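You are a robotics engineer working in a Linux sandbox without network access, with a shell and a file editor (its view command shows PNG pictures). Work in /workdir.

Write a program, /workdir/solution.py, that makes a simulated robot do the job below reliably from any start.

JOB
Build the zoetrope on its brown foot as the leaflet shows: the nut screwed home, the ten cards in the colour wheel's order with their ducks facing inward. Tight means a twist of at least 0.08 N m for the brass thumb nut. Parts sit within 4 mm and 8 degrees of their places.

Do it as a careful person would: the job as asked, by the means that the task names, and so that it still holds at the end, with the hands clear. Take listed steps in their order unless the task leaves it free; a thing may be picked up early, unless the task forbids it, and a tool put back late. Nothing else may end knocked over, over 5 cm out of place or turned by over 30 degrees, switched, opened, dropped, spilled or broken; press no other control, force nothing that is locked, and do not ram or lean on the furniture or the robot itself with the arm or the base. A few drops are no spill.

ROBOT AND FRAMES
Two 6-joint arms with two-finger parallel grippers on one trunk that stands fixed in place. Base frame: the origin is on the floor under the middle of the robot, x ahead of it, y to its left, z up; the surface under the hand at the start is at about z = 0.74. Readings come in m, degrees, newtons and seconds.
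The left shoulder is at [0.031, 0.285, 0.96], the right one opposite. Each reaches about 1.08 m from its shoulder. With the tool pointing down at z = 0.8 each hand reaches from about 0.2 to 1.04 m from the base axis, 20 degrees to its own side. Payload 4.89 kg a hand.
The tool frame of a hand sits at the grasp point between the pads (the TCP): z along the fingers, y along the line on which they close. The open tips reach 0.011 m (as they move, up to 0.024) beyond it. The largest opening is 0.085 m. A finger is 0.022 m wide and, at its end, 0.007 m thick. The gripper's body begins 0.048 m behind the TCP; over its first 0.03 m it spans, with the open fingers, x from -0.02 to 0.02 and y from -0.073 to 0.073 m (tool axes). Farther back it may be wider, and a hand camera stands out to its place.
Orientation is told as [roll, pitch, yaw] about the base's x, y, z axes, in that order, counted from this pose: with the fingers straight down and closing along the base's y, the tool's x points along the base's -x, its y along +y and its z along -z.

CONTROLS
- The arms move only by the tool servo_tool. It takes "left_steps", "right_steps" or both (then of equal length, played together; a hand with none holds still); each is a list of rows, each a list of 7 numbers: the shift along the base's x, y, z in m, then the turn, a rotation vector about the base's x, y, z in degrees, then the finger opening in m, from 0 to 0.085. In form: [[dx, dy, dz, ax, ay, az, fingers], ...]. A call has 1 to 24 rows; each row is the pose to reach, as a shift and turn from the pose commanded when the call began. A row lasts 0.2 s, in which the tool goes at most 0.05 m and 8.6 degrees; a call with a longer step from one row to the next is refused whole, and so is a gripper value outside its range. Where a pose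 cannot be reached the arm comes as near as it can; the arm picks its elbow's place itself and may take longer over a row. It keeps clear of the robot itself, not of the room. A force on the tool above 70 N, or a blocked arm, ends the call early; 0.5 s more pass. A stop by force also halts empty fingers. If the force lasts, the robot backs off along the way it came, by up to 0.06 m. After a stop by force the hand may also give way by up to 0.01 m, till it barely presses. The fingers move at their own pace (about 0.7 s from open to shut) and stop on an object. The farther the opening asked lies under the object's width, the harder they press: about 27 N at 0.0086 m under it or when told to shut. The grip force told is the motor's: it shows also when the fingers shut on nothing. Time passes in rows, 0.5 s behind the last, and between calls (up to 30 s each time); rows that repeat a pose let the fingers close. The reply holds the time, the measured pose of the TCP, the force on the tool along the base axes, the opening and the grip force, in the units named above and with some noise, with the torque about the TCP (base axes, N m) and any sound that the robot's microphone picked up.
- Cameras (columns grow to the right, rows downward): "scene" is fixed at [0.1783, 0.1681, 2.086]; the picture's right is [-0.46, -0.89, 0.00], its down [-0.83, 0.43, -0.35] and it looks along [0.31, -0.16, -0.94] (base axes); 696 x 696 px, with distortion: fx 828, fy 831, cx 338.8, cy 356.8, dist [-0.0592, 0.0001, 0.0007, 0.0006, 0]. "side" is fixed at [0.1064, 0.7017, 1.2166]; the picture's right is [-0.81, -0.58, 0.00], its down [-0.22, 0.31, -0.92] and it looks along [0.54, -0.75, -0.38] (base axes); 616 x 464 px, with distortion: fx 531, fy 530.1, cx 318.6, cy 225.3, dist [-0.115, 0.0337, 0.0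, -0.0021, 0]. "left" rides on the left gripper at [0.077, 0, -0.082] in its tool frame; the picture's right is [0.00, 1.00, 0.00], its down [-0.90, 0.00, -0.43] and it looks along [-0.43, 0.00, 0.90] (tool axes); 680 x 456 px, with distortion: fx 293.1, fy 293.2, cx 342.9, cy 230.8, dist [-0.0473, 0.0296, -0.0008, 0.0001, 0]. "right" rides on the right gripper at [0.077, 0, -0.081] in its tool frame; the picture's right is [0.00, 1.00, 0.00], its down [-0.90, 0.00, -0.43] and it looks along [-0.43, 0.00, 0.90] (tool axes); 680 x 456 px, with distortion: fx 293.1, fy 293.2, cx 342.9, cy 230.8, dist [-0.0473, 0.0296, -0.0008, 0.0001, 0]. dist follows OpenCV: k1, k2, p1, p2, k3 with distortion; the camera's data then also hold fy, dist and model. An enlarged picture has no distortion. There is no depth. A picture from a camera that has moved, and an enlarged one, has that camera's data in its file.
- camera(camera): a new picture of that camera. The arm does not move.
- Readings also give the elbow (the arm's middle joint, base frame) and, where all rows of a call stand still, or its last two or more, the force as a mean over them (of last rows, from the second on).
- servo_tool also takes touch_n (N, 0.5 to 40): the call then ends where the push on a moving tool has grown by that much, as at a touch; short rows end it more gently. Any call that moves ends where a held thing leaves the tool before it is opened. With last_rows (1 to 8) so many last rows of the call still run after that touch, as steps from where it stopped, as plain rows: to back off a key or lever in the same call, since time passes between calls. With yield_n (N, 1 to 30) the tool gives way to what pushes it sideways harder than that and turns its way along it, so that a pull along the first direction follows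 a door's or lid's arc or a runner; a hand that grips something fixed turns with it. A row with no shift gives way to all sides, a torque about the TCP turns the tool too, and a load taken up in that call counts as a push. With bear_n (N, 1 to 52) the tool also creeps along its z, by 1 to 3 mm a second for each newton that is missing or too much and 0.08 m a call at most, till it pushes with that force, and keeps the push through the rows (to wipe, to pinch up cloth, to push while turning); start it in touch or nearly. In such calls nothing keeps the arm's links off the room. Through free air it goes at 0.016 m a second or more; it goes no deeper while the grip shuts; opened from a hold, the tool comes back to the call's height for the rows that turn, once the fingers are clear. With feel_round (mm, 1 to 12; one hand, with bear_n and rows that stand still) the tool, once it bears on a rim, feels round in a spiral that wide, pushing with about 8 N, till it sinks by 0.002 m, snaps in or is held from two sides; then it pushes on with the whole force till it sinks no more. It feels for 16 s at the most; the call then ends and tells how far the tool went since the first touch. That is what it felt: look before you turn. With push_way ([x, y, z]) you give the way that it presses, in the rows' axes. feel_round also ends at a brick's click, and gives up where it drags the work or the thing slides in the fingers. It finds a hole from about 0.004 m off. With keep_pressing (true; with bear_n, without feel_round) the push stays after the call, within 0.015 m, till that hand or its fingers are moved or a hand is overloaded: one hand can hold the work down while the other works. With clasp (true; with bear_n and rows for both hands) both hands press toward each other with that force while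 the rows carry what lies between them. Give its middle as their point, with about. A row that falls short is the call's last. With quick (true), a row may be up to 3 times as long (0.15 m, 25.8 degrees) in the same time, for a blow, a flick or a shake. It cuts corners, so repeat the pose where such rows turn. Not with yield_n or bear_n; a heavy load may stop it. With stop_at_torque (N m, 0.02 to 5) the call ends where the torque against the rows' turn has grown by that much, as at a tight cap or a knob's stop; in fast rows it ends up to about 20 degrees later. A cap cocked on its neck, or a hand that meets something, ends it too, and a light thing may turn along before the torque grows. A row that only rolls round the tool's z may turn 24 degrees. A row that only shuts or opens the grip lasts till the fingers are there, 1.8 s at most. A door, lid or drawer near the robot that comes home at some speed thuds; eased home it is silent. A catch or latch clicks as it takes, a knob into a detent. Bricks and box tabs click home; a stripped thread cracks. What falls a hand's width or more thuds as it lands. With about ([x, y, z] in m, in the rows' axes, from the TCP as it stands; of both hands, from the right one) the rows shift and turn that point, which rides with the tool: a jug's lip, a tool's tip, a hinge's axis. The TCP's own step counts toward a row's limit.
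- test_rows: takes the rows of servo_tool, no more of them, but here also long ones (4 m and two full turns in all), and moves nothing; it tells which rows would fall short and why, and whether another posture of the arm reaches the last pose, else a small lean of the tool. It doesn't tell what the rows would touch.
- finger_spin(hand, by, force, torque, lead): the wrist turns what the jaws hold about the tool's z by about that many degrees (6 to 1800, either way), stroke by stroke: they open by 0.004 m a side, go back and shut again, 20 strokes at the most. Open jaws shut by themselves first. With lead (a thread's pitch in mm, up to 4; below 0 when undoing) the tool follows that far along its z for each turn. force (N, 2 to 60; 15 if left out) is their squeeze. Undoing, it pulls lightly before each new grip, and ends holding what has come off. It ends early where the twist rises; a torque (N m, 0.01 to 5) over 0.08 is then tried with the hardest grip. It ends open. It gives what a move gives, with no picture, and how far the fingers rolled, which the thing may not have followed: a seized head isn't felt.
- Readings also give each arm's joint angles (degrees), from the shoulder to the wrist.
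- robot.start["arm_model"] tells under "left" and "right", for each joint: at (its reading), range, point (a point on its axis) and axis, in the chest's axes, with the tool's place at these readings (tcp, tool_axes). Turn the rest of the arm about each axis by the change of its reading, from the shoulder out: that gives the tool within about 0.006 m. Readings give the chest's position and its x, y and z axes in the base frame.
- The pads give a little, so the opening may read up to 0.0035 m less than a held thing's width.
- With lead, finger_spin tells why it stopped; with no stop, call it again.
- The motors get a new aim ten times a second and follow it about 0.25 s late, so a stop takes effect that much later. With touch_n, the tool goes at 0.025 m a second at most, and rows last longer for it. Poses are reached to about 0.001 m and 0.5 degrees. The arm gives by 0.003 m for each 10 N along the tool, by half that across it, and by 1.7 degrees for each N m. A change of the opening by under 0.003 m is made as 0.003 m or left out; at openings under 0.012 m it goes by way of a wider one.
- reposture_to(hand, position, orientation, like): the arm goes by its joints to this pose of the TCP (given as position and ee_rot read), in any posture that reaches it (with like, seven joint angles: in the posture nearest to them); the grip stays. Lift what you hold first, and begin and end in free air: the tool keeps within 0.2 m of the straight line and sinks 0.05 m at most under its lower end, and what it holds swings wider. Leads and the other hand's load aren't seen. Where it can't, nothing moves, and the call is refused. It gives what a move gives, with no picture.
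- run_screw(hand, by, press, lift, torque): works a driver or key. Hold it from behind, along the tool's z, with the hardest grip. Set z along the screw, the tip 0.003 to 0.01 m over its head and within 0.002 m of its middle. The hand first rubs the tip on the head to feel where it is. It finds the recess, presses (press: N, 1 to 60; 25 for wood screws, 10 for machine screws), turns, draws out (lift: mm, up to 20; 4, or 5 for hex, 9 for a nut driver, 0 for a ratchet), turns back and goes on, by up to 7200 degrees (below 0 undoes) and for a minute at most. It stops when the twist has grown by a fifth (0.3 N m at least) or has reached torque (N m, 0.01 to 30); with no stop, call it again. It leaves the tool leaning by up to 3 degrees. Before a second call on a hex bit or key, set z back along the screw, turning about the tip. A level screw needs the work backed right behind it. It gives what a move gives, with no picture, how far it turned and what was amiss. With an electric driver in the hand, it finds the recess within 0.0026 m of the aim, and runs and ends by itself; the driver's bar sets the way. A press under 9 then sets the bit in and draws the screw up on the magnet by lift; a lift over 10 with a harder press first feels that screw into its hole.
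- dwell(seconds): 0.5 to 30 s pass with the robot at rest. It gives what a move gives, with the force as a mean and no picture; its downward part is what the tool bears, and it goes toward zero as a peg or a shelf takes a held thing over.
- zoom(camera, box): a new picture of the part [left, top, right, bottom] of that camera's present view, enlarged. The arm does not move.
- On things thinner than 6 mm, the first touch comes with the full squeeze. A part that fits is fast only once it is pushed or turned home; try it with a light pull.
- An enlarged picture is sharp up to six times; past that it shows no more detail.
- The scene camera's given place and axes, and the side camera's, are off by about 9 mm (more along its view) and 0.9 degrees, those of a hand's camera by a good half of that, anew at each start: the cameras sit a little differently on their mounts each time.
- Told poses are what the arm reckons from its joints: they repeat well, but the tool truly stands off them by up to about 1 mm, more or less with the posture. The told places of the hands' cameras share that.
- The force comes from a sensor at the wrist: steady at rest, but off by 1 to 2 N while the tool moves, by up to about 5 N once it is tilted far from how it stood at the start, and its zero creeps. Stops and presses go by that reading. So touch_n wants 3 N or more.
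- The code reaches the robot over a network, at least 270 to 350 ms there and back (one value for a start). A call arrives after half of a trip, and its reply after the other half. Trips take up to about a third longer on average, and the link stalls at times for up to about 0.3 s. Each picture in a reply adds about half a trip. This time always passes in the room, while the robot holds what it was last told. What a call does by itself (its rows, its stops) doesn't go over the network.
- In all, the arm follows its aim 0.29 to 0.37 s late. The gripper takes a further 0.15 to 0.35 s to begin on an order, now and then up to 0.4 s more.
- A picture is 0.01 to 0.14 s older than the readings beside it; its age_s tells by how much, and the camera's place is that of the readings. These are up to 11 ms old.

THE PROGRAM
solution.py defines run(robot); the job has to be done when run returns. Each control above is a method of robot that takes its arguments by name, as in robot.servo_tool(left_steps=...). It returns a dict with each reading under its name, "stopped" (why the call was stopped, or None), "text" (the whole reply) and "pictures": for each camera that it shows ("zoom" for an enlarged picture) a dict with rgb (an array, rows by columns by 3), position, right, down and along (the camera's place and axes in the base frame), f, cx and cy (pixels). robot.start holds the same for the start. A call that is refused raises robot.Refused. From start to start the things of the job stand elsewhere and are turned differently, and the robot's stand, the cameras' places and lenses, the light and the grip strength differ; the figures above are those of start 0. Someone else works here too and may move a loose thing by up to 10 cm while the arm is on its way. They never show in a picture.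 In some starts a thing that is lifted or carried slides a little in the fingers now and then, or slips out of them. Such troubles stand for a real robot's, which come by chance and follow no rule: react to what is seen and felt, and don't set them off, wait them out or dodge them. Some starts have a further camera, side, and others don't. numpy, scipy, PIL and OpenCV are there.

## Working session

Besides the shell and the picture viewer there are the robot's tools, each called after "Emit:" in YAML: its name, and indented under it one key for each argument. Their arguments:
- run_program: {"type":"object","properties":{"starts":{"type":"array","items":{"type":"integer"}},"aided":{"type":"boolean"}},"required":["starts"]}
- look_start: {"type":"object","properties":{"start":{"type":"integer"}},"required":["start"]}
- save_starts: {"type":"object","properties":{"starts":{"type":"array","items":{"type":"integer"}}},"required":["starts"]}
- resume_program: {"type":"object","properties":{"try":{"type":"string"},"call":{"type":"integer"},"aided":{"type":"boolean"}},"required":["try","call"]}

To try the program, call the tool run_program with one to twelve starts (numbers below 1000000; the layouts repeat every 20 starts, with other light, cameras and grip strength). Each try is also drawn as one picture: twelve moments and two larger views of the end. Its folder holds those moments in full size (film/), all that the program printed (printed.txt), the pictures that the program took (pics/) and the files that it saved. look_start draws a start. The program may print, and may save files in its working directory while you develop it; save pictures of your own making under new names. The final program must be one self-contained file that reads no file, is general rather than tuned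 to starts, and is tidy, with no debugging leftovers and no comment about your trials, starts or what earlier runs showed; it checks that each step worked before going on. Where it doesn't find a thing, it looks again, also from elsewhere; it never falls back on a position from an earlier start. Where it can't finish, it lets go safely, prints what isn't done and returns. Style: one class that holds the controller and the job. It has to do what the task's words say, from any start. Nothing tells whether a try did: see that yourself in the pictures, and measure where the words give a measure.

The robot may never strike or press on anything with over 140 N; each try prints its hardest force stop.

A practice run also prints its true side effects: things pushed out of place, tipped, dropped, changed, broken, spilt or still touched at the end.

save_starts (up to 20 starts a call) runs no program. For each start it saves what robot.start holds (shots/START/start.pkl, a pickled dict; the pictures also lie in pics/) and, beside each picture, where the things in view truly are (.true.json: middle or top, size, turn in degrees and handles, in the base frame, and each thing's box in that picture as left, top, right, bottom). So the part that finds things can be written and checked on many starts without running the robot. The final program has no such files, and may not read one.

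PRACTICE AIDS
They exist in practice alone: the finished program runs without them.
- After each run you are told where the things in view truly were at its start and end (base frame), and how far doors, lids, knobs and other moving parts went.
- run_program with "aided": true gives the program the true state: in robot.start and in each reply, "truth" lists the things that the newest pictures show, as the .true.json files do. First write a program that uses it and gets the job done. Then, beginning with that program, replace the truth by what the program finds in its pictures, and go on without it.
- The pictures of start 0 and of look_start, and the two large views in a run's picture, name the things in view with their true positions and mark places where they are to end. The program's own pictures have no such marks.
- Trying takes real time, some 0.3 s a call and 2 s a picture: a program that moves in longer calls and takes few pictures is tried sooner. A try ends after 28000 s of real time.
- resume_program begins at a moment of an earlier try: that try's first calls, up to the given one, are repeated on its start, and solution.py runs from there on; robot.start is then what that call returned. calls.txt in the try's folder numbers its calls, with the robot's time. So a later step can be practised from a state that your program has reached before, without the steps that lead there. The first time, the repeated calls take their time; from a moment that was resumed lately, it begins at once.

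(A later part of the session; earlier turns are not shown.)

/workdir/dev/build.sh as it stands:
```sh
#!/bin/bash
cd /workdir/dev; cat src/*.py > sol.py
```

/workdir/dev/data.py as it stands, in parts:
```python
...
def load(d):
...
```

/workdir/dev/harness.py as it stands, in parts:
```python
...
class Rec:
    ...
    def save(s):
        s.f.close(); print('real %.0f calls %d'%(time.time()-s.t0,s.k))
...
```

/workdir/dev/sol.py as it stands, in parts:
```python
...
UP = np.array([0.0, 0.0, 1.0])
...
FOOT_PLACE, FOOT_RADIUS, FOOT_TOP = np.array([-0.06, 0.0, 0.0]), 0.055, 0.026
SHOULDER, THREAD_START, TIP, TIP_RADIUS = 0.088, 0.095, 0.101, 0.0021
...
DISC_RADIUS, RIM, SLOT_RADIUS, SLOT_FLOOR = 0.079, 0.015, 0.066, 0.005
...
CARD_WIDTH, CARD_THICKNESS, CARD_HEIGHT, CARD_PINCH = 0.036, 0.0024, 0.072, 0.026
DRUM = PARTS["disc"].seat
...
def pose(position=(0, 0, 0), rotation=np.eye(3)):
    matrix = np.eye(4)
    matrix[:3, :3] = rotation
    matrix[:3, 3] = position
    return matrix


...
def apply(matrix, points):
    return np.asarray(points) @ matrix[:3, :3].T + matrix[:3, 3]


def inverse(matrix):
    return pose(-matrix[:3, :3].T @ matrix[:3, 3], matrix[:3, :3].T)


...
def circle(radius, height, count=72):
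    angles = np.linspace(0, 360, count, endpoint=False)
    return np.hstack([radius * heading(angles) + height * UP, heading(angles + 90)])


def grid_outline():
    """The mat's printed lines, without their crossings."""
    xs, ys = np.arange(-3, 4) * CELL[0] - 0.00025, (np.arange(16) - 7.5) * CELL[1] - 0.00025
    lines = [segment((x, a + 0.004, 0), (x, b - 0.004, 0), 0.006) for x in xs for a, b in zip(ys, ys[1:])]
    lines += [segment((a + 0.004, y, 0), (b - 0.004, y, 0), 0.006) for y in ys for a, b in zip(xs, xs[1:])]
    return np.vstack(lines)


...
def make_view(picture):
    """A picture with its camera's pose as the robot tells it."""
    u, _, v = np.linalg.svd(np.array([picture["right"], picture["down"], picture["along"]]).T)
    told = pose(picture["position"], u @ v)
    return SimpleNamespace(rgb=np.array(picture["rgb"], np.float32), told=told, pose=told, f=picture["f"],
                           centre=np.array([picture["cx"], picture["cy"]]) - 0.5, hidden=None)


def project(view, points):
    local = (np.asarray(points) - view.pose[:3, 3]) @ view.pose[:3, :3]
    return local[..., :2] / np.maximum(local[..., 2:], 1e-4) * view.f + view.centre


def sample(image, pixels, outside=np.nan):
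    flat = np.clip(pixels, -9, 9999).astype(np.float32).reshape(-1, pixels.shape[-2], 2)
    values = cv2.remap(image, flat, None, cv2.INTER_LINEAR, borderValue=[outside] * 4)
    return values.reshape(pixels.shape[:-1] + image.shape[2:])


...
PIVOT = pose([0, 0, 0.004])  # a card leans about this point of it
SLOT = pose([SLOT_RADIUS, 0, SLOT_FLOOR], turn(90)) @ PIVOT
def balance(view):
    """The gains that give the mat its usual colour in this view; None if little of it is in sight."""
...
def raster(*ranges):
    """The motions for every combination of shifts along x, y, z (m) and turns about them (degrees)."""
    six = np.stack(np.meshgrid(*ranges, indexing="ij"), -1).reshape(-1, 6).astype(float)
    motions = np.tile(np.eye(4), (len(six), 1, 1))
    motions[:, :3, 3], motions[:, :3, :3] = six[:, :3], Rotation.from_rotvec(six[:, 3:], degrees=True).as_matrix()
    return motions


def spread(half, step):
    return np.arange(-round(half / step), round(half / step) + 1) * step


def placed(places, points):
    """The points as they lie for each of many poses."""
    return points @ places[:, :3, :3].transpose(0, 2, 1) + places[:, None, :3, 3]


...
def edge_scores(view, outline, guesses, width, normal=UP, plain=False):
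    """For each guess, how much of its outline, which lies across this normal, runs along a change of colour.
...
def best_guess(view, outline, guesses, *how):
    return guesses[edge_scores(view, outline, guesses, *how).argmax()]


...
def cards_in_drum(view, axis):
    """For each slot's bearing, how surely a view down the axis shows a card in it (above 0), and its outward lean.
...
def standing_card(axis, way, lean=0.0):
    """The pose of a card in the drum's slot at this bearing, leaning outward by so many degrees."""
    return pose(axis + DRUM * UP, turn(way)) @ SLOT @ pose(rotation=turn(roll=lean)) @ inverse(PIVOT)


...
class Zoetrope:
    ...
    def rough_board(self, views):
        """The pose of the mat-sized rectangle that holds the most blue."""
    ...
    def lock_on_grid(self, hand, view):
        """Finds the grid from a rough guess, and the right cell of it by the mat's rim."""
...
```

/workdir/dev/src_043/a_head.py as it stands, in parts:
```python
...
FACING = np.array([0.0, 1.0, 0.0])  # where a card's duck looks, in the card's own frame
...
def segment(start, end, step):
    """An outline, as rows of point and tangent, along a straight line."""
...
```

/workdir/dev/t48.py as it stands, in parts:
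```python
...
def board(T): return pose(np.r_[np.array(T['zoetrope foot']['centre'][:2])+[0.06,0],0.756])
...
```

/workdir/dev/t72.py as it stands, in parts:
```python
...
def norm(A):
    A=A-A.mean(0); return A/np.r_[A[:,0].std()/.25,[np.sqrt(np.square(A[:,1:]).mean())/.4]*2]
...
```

```bash
cd /workdir/dev; ./build.sh; cat > drumset.py <<'EOF'
import sys, json, glob, io, contextlib
sys.path.insert(0,'/workdir/dev')
from sol import *
import sol
np.set_printoptions(precision=3,suppress=True,linewidth=200,legacy='1.25')
def pic(path):
    J=json.load(open(path+'.json')); J['rgb']=cv2.imread(path+'.png')[...,::-1]; return make_view(J)
class Fake(Zoetrope):
    def __init__(s): s.grid=grid_outline(); s.board={}
def board_of(d):
    z=Fake(); return z,z.rough_board([pic(f'{d}/pics/000_{n}') for n in ('left','right','scene')])
def drum_view(d,n,z=None,board=None):
    if z is None: z,board=board_of(d)
    wide,near=pic(f'{d}/pics/{n-1:03d}_zoom'),pic(f'{d}/pics/{n:03d}_zoom')
    z.board['r']=board; wide.pose=wide.tool=inverse(board)@wide.told
    wide.hidden=np.zeros(wide.rgb.shape[:2],np.float32); wide.hidden[300:]=1
    g=balance(wide); wide.rgb*=g; near.rgb*=g
    ok=z.lock_on_grid('r',wide); near.pose=inverse(z.board['r'])@near.told
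    axis=FOOT_PLACE.copy()
    rim, shifts = circle(TIP_RADIUS, 0, 36), spread(0.003, 0.0002)
    start = best_guess(near, rim, pose(axis + TIP * UP) @ raster(shifts, shifts, 0, 0, 0, 0), 0.0004)
    return wide,near,start[:3,3]*[1,1,0],ok
def draw(near,axis,slots,scale=2):
    im=cv2.resize(np.clip(near.rgb,0,255).astype(np.uint8),None,fx=scale,fy=scale,interpolation=cv2.INTER_CUBIC)
    x,y=CARD_WIDTH/2,CARD_THICKNESS/2
    for way,(sign,lean) in slots.items():
        P=standing_card(axis,way,lean)
        for loop in ([(-x,-y,CARD_HEIGHT),(x,-y,CARD_HEIGHT),(x,y,CARD_HEIGHT),(-x,y,CARD_HEIGHT)],[(-x,y,.02),(-x,y,CARD_HEIGHT),(x,y,CARD_HEIGHT),(x,y,.02)]):
            px=(project(near,apply(P,loop))+.5)*scale-.5
            cv2.polylines(im,[(px*16).astype(np.int32)],True,(0,255,0) if sign>0 else (255,0,255),1,cv2.LINE_AA,4)
    return im[...,::-1]
if __name__=='__main__':
    d='/workdir/runs/044_start6073'
    for n in (541,521,502):
        wide,near,axis,ok=drum_view(d,n)
        s=cards_in_drum(near,axis); print(ok,axis,near.pose[:3,3],{w:(round(a,2),l) for w,(a,l) in s.items()})
    cv2.imwrite('/tmp/d.png',draw(near,axis,s))
EOF
python3 drumset.py
```

```text
   drum scores [1.33 1.32 1.35 1.39 1.23 1.39 1.4  1.15 1.3  1.25]
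True [-0.06   0.001  0.   ] [-0.06   0.001  0.309] {21: (0.55, 0.0), 57: (0.54, -4.5), 93: (0.57, -0.5), 129: (0.61, -0.5), 165: (0.45, 0.0), 201: (0.61, -0.5), 237: (0.62, 0.0), 273: (0.37, -4.0), 309: (0.52, 0.0), 345: (0.47, -4.0)}
   drum scores [1.34 1.32 1.35 1.39 1.21 1.39 1.39 1.14 1.32 1.26]
True [-0.06   0.001  0.   ] [-0.06   0.     0.309] {20: (0.56, 0.0), 56: (0.54, -4.0), 92: (0.57, -0.5), 128: (0.61, -0.5), 164: (0.43, 0.0), 200: (0.61, -0.5), 236: (0.61, -0.5), 272: (0.36, -4.0), 308: (0.54, -4.0), 344: (0.48, -4.0)}
   drum scores [1.35 1.34 1.38 1.39 1.23 1.39 1.4  1.14 1.36 1.27]
True [-0.06  0.    0.  ] [-0.061 -0.001  0.309] {19: (0.57, 0.0), 55: (0.56, -4.5), 91: (0.6, -0.5), 127: (0.61, -0.5), 163: (0.45, 0.0), 199: (0.61, -0.5), 235: (0.62, 0.0), 271: (0.36, -4.0), 307: (0.58, -3.5), 343: (0.49, -4.0)}
```

View /tmp/d.png

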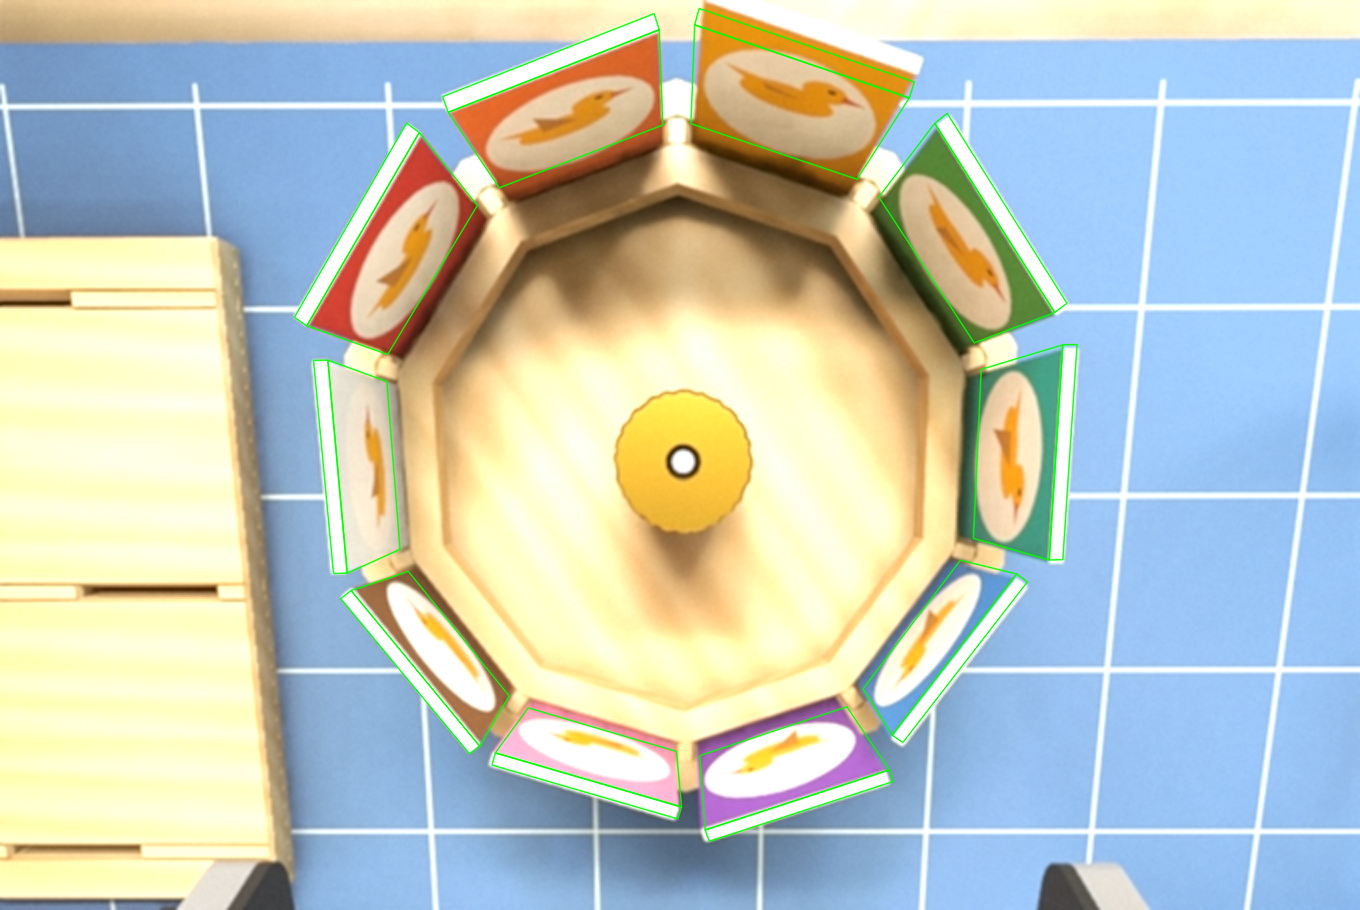

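```bash
cd /workdir/dev; cat > t79.py <<'EOF'
from drumset import *
import pickle, os
out=[]
for d in sorted(glob.glob('/workdir/runs/0[234]*_start*')):
    if int(d.split('/')[-1][:3])<27 or not os.path.exists(d+'/pics/000_scene.png'): continue
    ns=[]
    for f in sorted(glob.glob(d+'/pics/*_zoom.json'),key=lambda f:int(os.path.basename(f).split('_')[0])):
        J=json.load(open(f))
        if -0.98<J['along'][2]<-0.963 and 490<J['f']<600 and 1.04<J['position'][2]<1.08: ns.append(int(os.path.basename(f).split('_')[0]))
    if not ns: continue
    try: z,board=board_of(d)
    except Exception as e: print(d,e); continue
    if len(ns)>5: ns=ns[:1]+ns[1:-3][::3]+ns[-3:]
    for n in ns:
        try: wide,near,axis,ok=drum_view(d,n,z,board)
        except Exception as e: print(d,n,e); continue
        if ok and np.linalg.norm((near.pose[:3,3]-axis-.31*UP))<.006:
            near.rgb=near.rgb.astype(np.float16); out.append((d[14:],n,near,axis))
    print(d[14:],len(ns),len(out),flush=True)
pickle.dump(out,open('/tmp/drums.pkl','wb'))
EOF
time timeout 560 python3 t79.py | tail -5
```

```text
044_start6115 5 345
044_start6136 5 350
044_start6157 4 354
044_start6178 4 358
044_start6199 5 363
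real	4m32.360s
user	4m7.672s
sys	0m3.628s
```

```bash
cd /workdir/dev; cat > t80.py <<'EOF'
from drumset import *
d='/workdir/runs/044_start6073'
wide,view,axis,ok=drum_view(d,502)
x, y, leans = CARD_WIDTH / 2, CARD_THICKNESS / 2, spread(7, 0.5)
top = np.vstack([segment((-x, side, CARD_HEIGHT), (x, side, CARD_HEIGHT), 0.003) for side in (-y, y)])
sides = np.vstack([segment((side, y, 0.02), (side, y, CARD_HEIGHT), 0.004) for side in (-x, x)])
print(leans)
for way in (163,199):
  for sh in (-.001,0,.001):
    P=np.array([standing_card(axis,way,l)@pose([sh,0,0]) for l in leans])
    print(way,sh,edge_scores(view,top,P,.0007).round(2)); print('     ',edge_scores(view,sides,P,.001,FACING).round(2))
EOF
python3 t80.py; grep -n "def raster" -A8 src/a_head.py;  grep -n "def spread" -A4 src/a_head.py; grep -n "def segment" -A8 src/*.py
```

```text
[-7.  -6.5 -6.  -5.5 -5.  -4.5 -4.  -3.5 -3.  -2.5 -2.  -1.5 -1.  -0.5  0.   0.5  1.   1.5  2.   2.5  3.   3.5  4.   4.5  5.   5.5  6.   6.5  7. ]
163 -0.001 [0.46 0.52 0.62 0.59 0.63 0.57 0.57 0.57 0.66 0.67 0.64 0.58 0.52 0.46 0.82 0.79 0.7  0.62 0.6  0.68 0.8  0.71 0.3  0.26 0.39 0.31 0.18 0.12 0.1 ]
      [0.67 0.68 0.68 0.67 0.67 0.66 0.65 0.65 0.66 0.68 0.7  0.73 0.76 0.82 0.84 0.91 0.91 0.95 0.97 0.98 0.99 0.99 0.95 0.94 0.94 0.89 0.87 0.85 0.84]
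163 0 [0.46 0.55 0.67 0.65 0.6  0.6  0.69 0.69 0.7  0.77 0.7  0.63 0.55 0.52 0.83 0.83 0.71 0.62 0.61 0.67 0.75 0.71 0.29 0.25 0.37 0.3  0.16 0.11 0.09]
      [0.54 0.55 0.54 0.56 0.6  0.64 0.69 0.75 0.81 0.86 0.91 0.95 0.97 0.98 0.99 1.   1.   1.   1.   1.   1.   0.96 0.96 0.96 0.96 0.92 0.92 0.89 0.88]
163 0.001 [0.5  0.57 0.6  0.68 0.64 0.62 0.54 0.66 0.59 0.66 0.6  0.58 0.48 0.42 0.78 0.73 0.69 0.56 0.61 0.62 0.72 0.66 0.28 0.24 0.32 0.28 0.13 0.11 0.08]
      [0.71 0.73 0.72 0.71 0.68 0.66 0.65 0.62 0.62 0.63 0.64 0.65 0.65 0.67 0.68 0.72 0.73 0.73 0.77 0.8  0.81 0.83 0.84 0.87 0.84 0.82 0.83 0.82 0.76]
199 -0.001 [0.6  0.55 0.61 0.69 0.63 0.53 0.49 0.79 0.83 0.8  0.7  0.54 0.94 0.99 0.92 0.26 0.54 0.59 0.55 0.3  0.23 0.22 0.23 0.22 0.24 0.23 0.22 0.2  0.17]
      [0.73 0.75 0.74 0.72 0.7  0.69 0.68 0.7  0.74 0.8  0.87 0.92 0.94 0.95 0.92 0.91 0.88 0.9  0.88 0.79 0.8  0.75 0.68 0.67 0.67 0.63 0.59 0.58 0.53]
199 0 [0.62 0.73 0.68 0.8  0.73 0.68 0.51 0.84 0.88 0.82 0.72 0.55 0.95 0.99 0.93 0.29 0.54 0.6  0.55 0.32 0.22 0.23 0.21 0.22 0.24 0.23 0.23 0.21 0.19]
      [0.58 0.65 0.71 0.78 0.87 0.93 0.97 0.99 1.   1.   1.   1.   1.   1.   0.98 1.   0.99 0.99 0.98 0.92 0.91 0.89 0.83 0.79 0.78 0.72 0.67 0.64 0.61]
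199 0.001 [0.6  0.65 0.61 0.71 0.65 0.56 0.46 0.79 0.84 0.79 0.71 0.54 0.95 0.99 0.94 0.29 0.55 0.6  0.56 0.33 0.23 0.23 0.21 0.23 0.23 0.24 0.23 0.23 0.2 ]
      [0.73 0.74 0.74 0.71 0.69 0.68 0.68 0.7  0.74 0.8  0.86 0.91 0.94 0.95 0.89 0.9  0.91 0.88 0.87 0.83 0.78 0.74 0.7  0.69 0.68 0.64 0.59 0.55 0.56]
src/a_head.py:127:def segment(start, end, step):
src/a_head.py-128-    """An outline, as rows of point and tangent, along a straight line."""
src/a_head.py-129-    start, end = np.asarray(start, float), np.asarray(end, float)
src/a_head.py-130-    length = np.linalg.norm(end - start)
src/a_head.py-131-    count = max(2, int(round(length / step)))
src/a_head.py-132-    points = start + (np.arange(count)[:, None] + 0.5) / count * (end - start)
src/a_head.py-133-    return np.hstack([points, np.tile((end - start) / length, (count, 1))])
src/a_head.py-134-
src/a_head.py-135-
```

```bash
cd /workdir/dev; cat > t81.py <<'EOF'
from drumset import *
import pickle
def both(view, axis):
    x, y, leans = CARD_WIDTH / 2, CARD_THICKNESS / 2, spread(7, 0.5)
    top = np.vstack([segment((-x, side, CARD_HEIGHT), (x, side, CARD_HEIGHT), 0.003) for side in (-y, y)])
    sides = np.vstack([segment((side, y, 0.02), (side, y, CARD_HEIGHT), 0.004) for side in (-x, x)])
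    drums = pose(axis + DRUM * UP) @ raster(0, 0, 0, 0, 0, range(360))
    cards = raster(spread(0.001, 0.001), 0, 0, leans, 0, 0)
    places = (drums[:, None] @ SLOT @ cards @ inverse(PIVOT)).reshape(-1, 4, 4)
    scores = (edge_scores(view, top, places, 0.0007) * edge_scores(view, sides, places, 0.001, FACING)).reshape(360, -1)
    first = np.square(scores.max(1)).reshape(10, 36).sum(0).argmax()
    rims = (placed(drums, segment((x, -0.015, RIM), (x, 0.015, RIM), 0.001)[:, :3]) for x in (0.0595, 0.072))
    inner, outer = (np.log(sample(view.rgb, project(view, rim), 0.0) + 30) for rim in rims)
    signs = scores.max(1) + 2 * np.minimum(np.linalg.norm(inner - outer, axis=-1).mean(1), 0.2)
    ridge = placed(places, segment((-x, 0, CARD_HEIGHT), (x, 0, CARD_HEIGHT), 0.003)[:, :3])
    pale = sample(view.rgb, project(view, ridge), 255.0).min(-1)
    return dict(first=first,signs=signs[first::36]-.78,scores=scores[first::36],pale=pale.reshape(360,len(cards),-1)[first::36].astype(np.float16))
if __name__=='__main__':
    D=pickle.load(open('/tmp/drums.pkl','rb')); R=[]
    for d,n,v,axis in D:
        v.rgb=v.rgb.astype(np.float32); R.append(both(v,axis))
    pickle.dump(R,open('/tmp/drumsR.pkl','wb'))
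EOF
time python3 t81.py
cat > t82.py <<'EOF'
from drumset import *
import pickle
D=pickle.load(open('/tmp/drums.pkl','rb')); R=pickle.load(open('/tmp/drumsR.pkl','rb')); leans=spread(7,.5)
P=[];dis=[];tot=0
for i,((d,n,v,axis),r) in enumerate(zip(D,R)):
    for k in range(10):
        if r['signs'][k]>0:
            tot+=1
            s=r['scores'][k]; p=r['pale'][k].astype(np.float32); a=s.argmax(); q=np.percentile(p,25,axis=1); P.append(q[a])
            b=(s*q).argmax(); la,lb=leans[a%29],leans[b%29]
            if abs(la-lb)>0.6: dis.append((i,k,la,lb)); print(i,d,n,r['first']+36*k,la,lb,s[a].round(2),s[b].round(2),q[a].round(),q[b].round())
print(tot,np.percentile(P,[0,.2,1,5,25,50,75,95]))
pickle.dump(dis,open('/tmp/dis.pkl','wb'))
EOF
python3 t82.py
```

```text
1 027_start2061 449 162 -2.5 0.5 0.88 0.81 22.0 172.0
2 027_start2061 452 126 -2.5 0.5 0.84 0.82 51.0 173.0
2 027_start2061 452 162 -2.5 0.5 0.86 0.72 25.0 173.0
20 030_start2052 933 271 4.5 2.5 0.89 0.81 92.0 236.0
23 030_start2077 564 162 -3.0 0.0 0.89 0.87 28.0 219.0
47 032_start3090 438 162 -3.0 0.0 0.9 0.88 32.0 252.0
55 033_start2018 733 89 -7.0 0.5 0.68 0.65 33.0 229.0
64 033_start2058 955 161 -3.0 0.0 0.9 0.89 25.0 239.0
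67 033_start2063 588 162 -3.0 -0.5 0.9 0.8 25.0 200.0
67 033_start2063 588 198 -3.0 0.0 0.87 0.86 39.0 200.0
68 033_start2063 591 162 -3.0 -0.5 0.89 0.74 29.0 212.0
68 033_start2063 591 198 -3.0 0.0 0.84 0.8 46.0 212.0
69 033_start2063 632 162 -2.5 0.0 0.85 0.77 24.0 203.0
75 033_start2082 729 271 4.0 2.0 0.89 0.78 94.0 220.0
114 034_start4155 694 342 -2.0 -4.0 0.58 0.5 77.0 228.0
115 034_start4155 706 342 -2.0 -4.0 0.64 0.5 72.0 227.0
116 034_start4155 757 342 -2.0 -4.5 0.66 0.52 70.0 221.0
120 035_start4126 908 55 -7.0 2.5 0.65 0.63 46.0 238.0
120 035_start4126 908 271 4.0 1.5 0.84 0.75 88.0 242.0
121 035_start4126 932 54 -7.0 2.0 0.6 0.59 78.0 263.0
128 035_start4155 737 162 -2.5 0.0 0.85 0.84 28.0 214.0
135 035_start4162 898 270 4.0 1.5 0.87 0.79 105.0 239.0
164 036_start4203 652 359 -1.0 -3.5 0.87 0.58 56.0 207.0
190 038_start5000 453 18 0.5 -0.5 0.98 0.93 216.0 236.0
222 038_start5147 458 162 0.5 3.5 0.77 0.74 19.0 235.0
223 038_start5147 461 163 1.0 3.5 0.75 0.73 20.0 246.0
232 038_start5189 461 269 5.5 4.0 0.87 0.67 81.0 234.0
269 039_start5399 449 162 -3.0 0.0 0.9 0.89 28.0 208.0
332 044_start6073 470 161 0.5 3.5 0.81 0.66 15.0 248.0
333 044_start6073 502 163 0.0 3.0 0.83 0.79 18.0 303.0
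334 044_start6073 521 164 0.0 3.0 0.81 0.72 13.0 246.0
335 044_start6073 541 165 0.0 3.0 0.83 0.71 15.0 267.0
343 044_start6115 467 161 -2.5 0.0 0.89 0.81 31.0 190.0
344 044_start6115 536 161 -2.5 0.0 0.86 0.84 29.0 219.0
344 044_start6115 536 269 2.0 -0.5 0.58 0.57 118.0 218.0
356 044_start6178 455 164 -2.5 0.0 0.84 0.81 28.0 234.0
357 044_start6178 508 164 -2.5 0.0 0.85 0.79 27.0 218.0
362 044_start6199 623 270 4.0 2.0 0.85 0.82 93.0 231.0
2484 [ 13.354  20.268  55.185 191.238 217.68  229.078 241.234 261.65 ]
real	1m9.563s
user	1m7.087s
sys	0m2.968s
```

```bash
cd /workdir/dev; cat > t83.py <<'EOF'
from drumset import *
import pickle
D=pickle.load(open('/tmp/drums.pkl','rb')); R=pickle.load(open('/tmp/drumsR.pkl','rb')); dis=pickle.load(open('/tmp/dis.pkl','rb'))
tiles=[]
x,y=CARD_WIDTH/2,CARD_THICKNESS/2
for i,k,la,lb in dis:
    d,n,v,axis=D[i]; way=R[i]['first']+36*k; s=2
    im=cv2.resize(np.clip(v.rgb.astype(np.float32)*.85,0,255).astype(np.uint8),None,fx=s,fy=s,interpolation=cv2.INTER_CUBIC)
    for l,c in ((la,(255,0,255)),(lb,(0,200,0))):
        px=(project(v,apply(standing_card(axis,way,l),[(-x,-y,CARD_HEIGHT),(x,-y,CARD_HEIGHT),(x,y,CARD_HEIGHT),(-x,y,CARD_HEIGHT)]))+.5)*s-.5
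        cv2.polylines(im,[(px*16).astype(np.int32)],True,c,1,cv2.LINE_AA,4)
    c=px.mean(0).astype(int); im=cv2.copyMakeBorder(im,130,130,130,130,0); t=im[c[1]+10:c[1]+250,c[0]+10:c[0]+250].copy()
    cv2.putText(t,f'{i} {la} {lb}',(3,232),0,.6,(255,0,0),2); tiles.append(t)
while len(tiles)%8: tiles.append(tiles[0]*0)
cv2.imwrite('/tmp/d.png',np.vstack([np.hstack(tiles[i:i+8]) for i in range(0,len(tiles),8)])[...,::-1])
EOF
python3 t83.py
```

```text
(no output)
```

View /tmp/d.png

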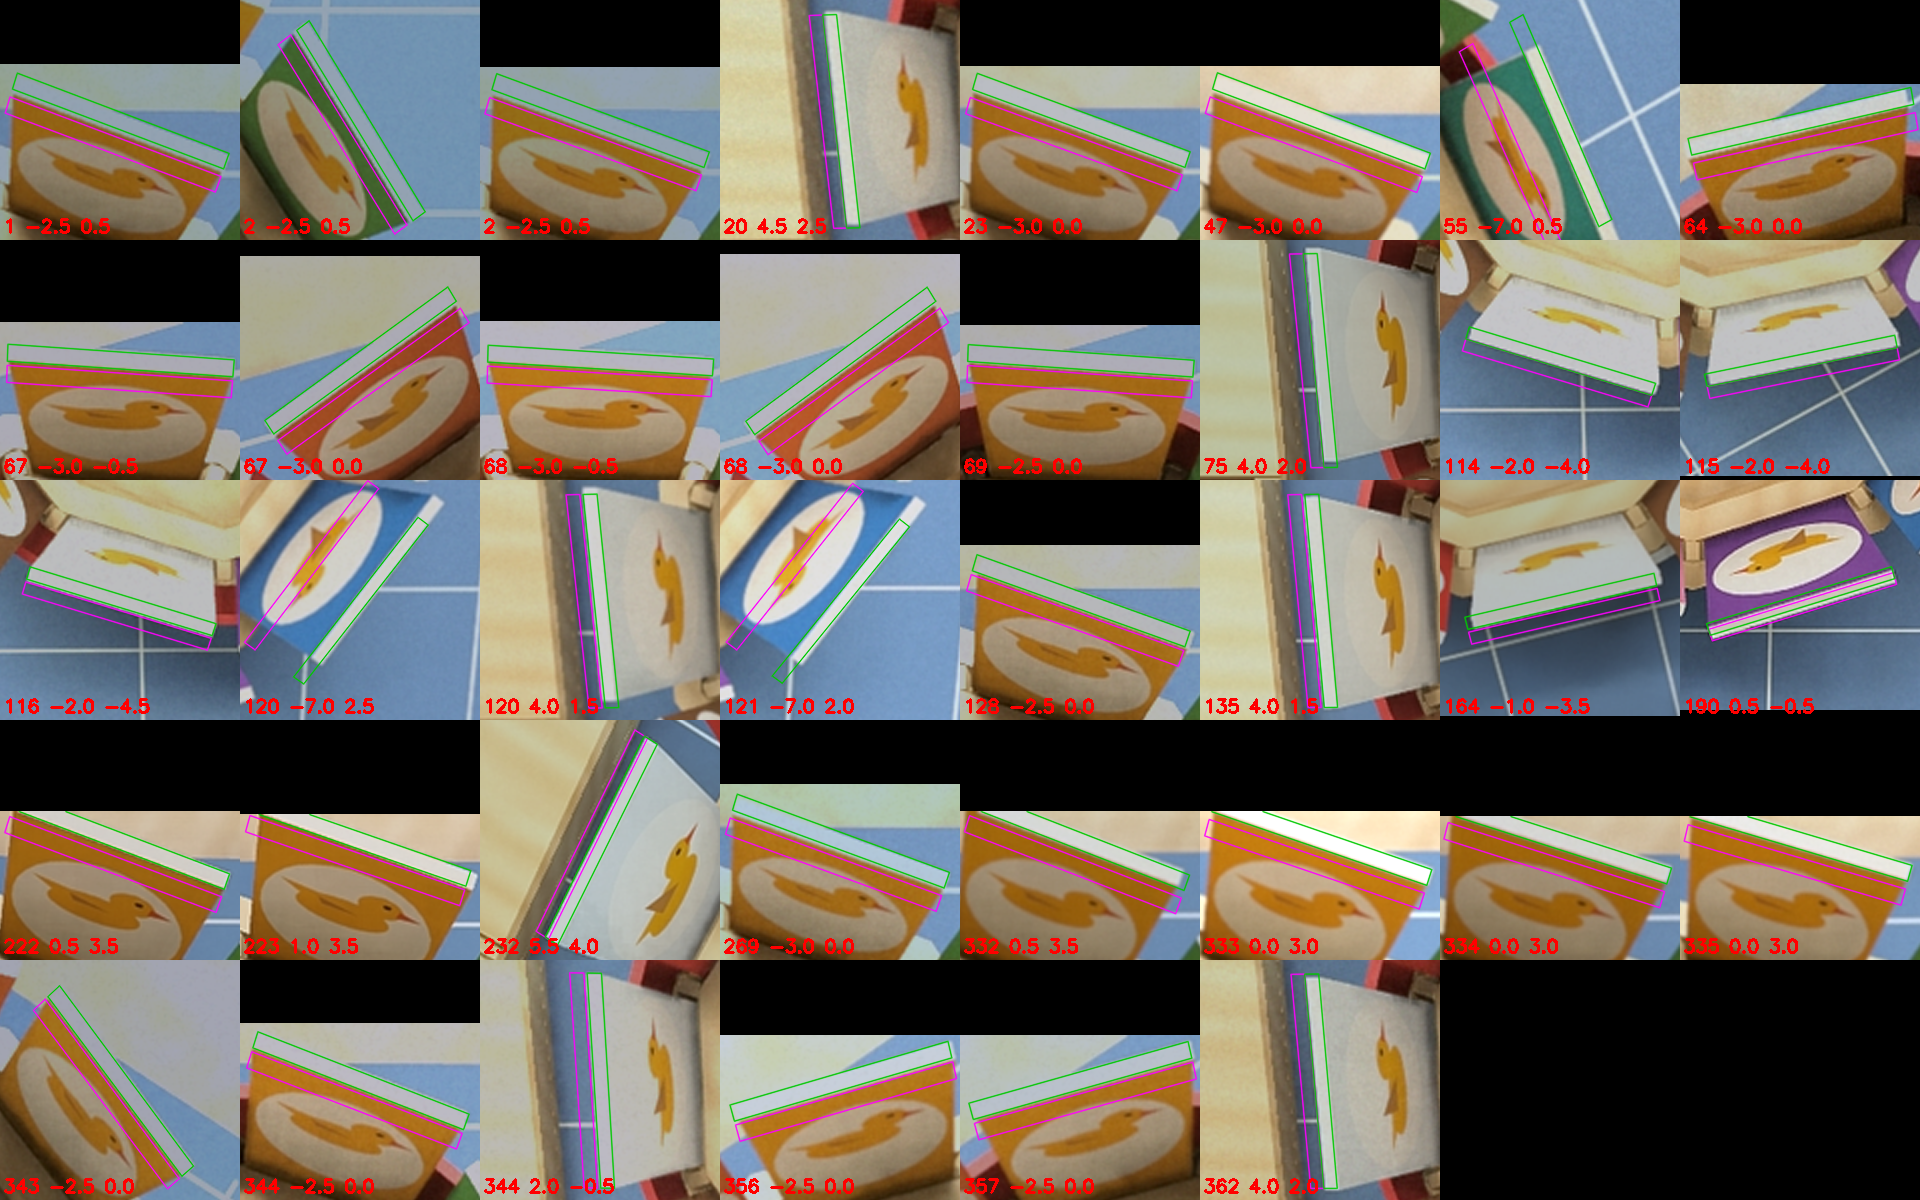

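```bash
cd /workdir/dev; cat calls.py | head -30; for s in 6010 6136 6157 6199 6031; do echo $s; python3 - <<EOF
import glob,json,os
d='/workdir/runs/044_start$s'
out=[]
for f in sorted(glob.glob(d+'/pics/*_zoom.json'),key=lambda f:int(os.path.basename(f).split('_')[0])):
    J=json.load(open(f)); n=int(os.path.basename(f).split('_')[0])
    if -0.98<J['along'][2]<-0.963 and 490<J['f']<600 and 1.04<J['position'][2]<1.08: out.append(n)
print(out,n)
EOF
done
```

```text
import sys; sys.path.insert(0,'/workdir/dev')
from harness import *
L=read_log(sys.argv[1]+'/log.pkl'); h=sys.argv[2]; a,b=int(sys.argv[3]),int(sys.argv[4]); name=sys.argv[5] if len(sys.argv)>5 else 'xx'; idx=int(sys.argv[6]) if len(sys.argv)>6 else 0
F=[t for t in L[0][2]['truth'] if 'picture card' in t['name']]
C=np.array([np.median([t['centre'][0] for t in F])+.025,np.median([t['centre'][1] for t in F])+.235,.756])
for k in range(a,b+1):
    n,kw,r=L[k]
    if n=='zoom': continue
    st=kw.get(h+'_steps'); T=[t for t in r.get('truth') or [] if name in t['name']]
    print(k,'n%d'%len(st) if st else '-',(np.array(st[-1][:3])*1000).round(1) if st else '',{a:b for a,b in kw.items() if 'steps' not in a},'->',((np.array(r[h+'_position'])-C)*1000).round(1),r[h+'_ee_rot'][2],'F',r[h+'_wrist_force'],'Tz',r[h+'_ft_torque'][2],r[h+'_grip_width'],(r['stopped'] or '')[:17],(((np.array(T[idx]['centre'])-C)*1000).round(),T[idx]['yaw'],T[idx]['tilt']) if len(T)>idx else '')
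6010
[252, 326, 395, 526, 529, 581] 581
6136
[257, 455, 509, 530, 533, 585] 585
6157
[300, 500, 503, 556] 556
6199
[272, 383, 427, 519, 522, 623] 623
6031
[253, 458, 461, 497] 497
```

```bash
cd /workdir/dev; cat > /tmp/mm.py <<'EOF'
import sys,glob,os
from PIL import Image, ImageDraw
rows=[]
for spec in sys.argv[1:]:
    d,a,b,k=spec.split(':'); fs=[f for f in sorted(glob.glob(f'/workdir/runs/{d}/pics/*_zoom.png'),key=lambda f:int(os.path.basename(f).split('_')[0])) if int(a)<=int(os.path.basename(f).split('_')[0])<=int(b)]
    if len(fs)>int(k): fs=[fs[round(i*(len(fs)-1)/(int(k)-1))] for i in range(int(k))]
    rows+=[(d[-4:]+' '+os.path.basename(f).split('_')[0],f) for f in fs]
W,H,N=240,162,8
im=Image.new('RGB',(N*W,H*((len(rows)+N-1)//N)))
for i,(t,f) in enumerate(rows):
    a=Image.open(f).convert('RGB'); a.thumbnail((W,H)); D=ImageDraw.Draw(a); D.rectangle((0,0,56,12),fill='white'); D.text((2,0),t,fill='red'); im.paste(a,((i%N)*W,(i//N)*H))
im.save('/tmp/m.png')
EOF
python3 /tmp/mm.py 044_start6010:310:395:16 044_start6136:440:509:16 044_start6157:60:260:16 044_start6199:368:427:8 044_start6199:523:623:16
```

```text
(no output)
```

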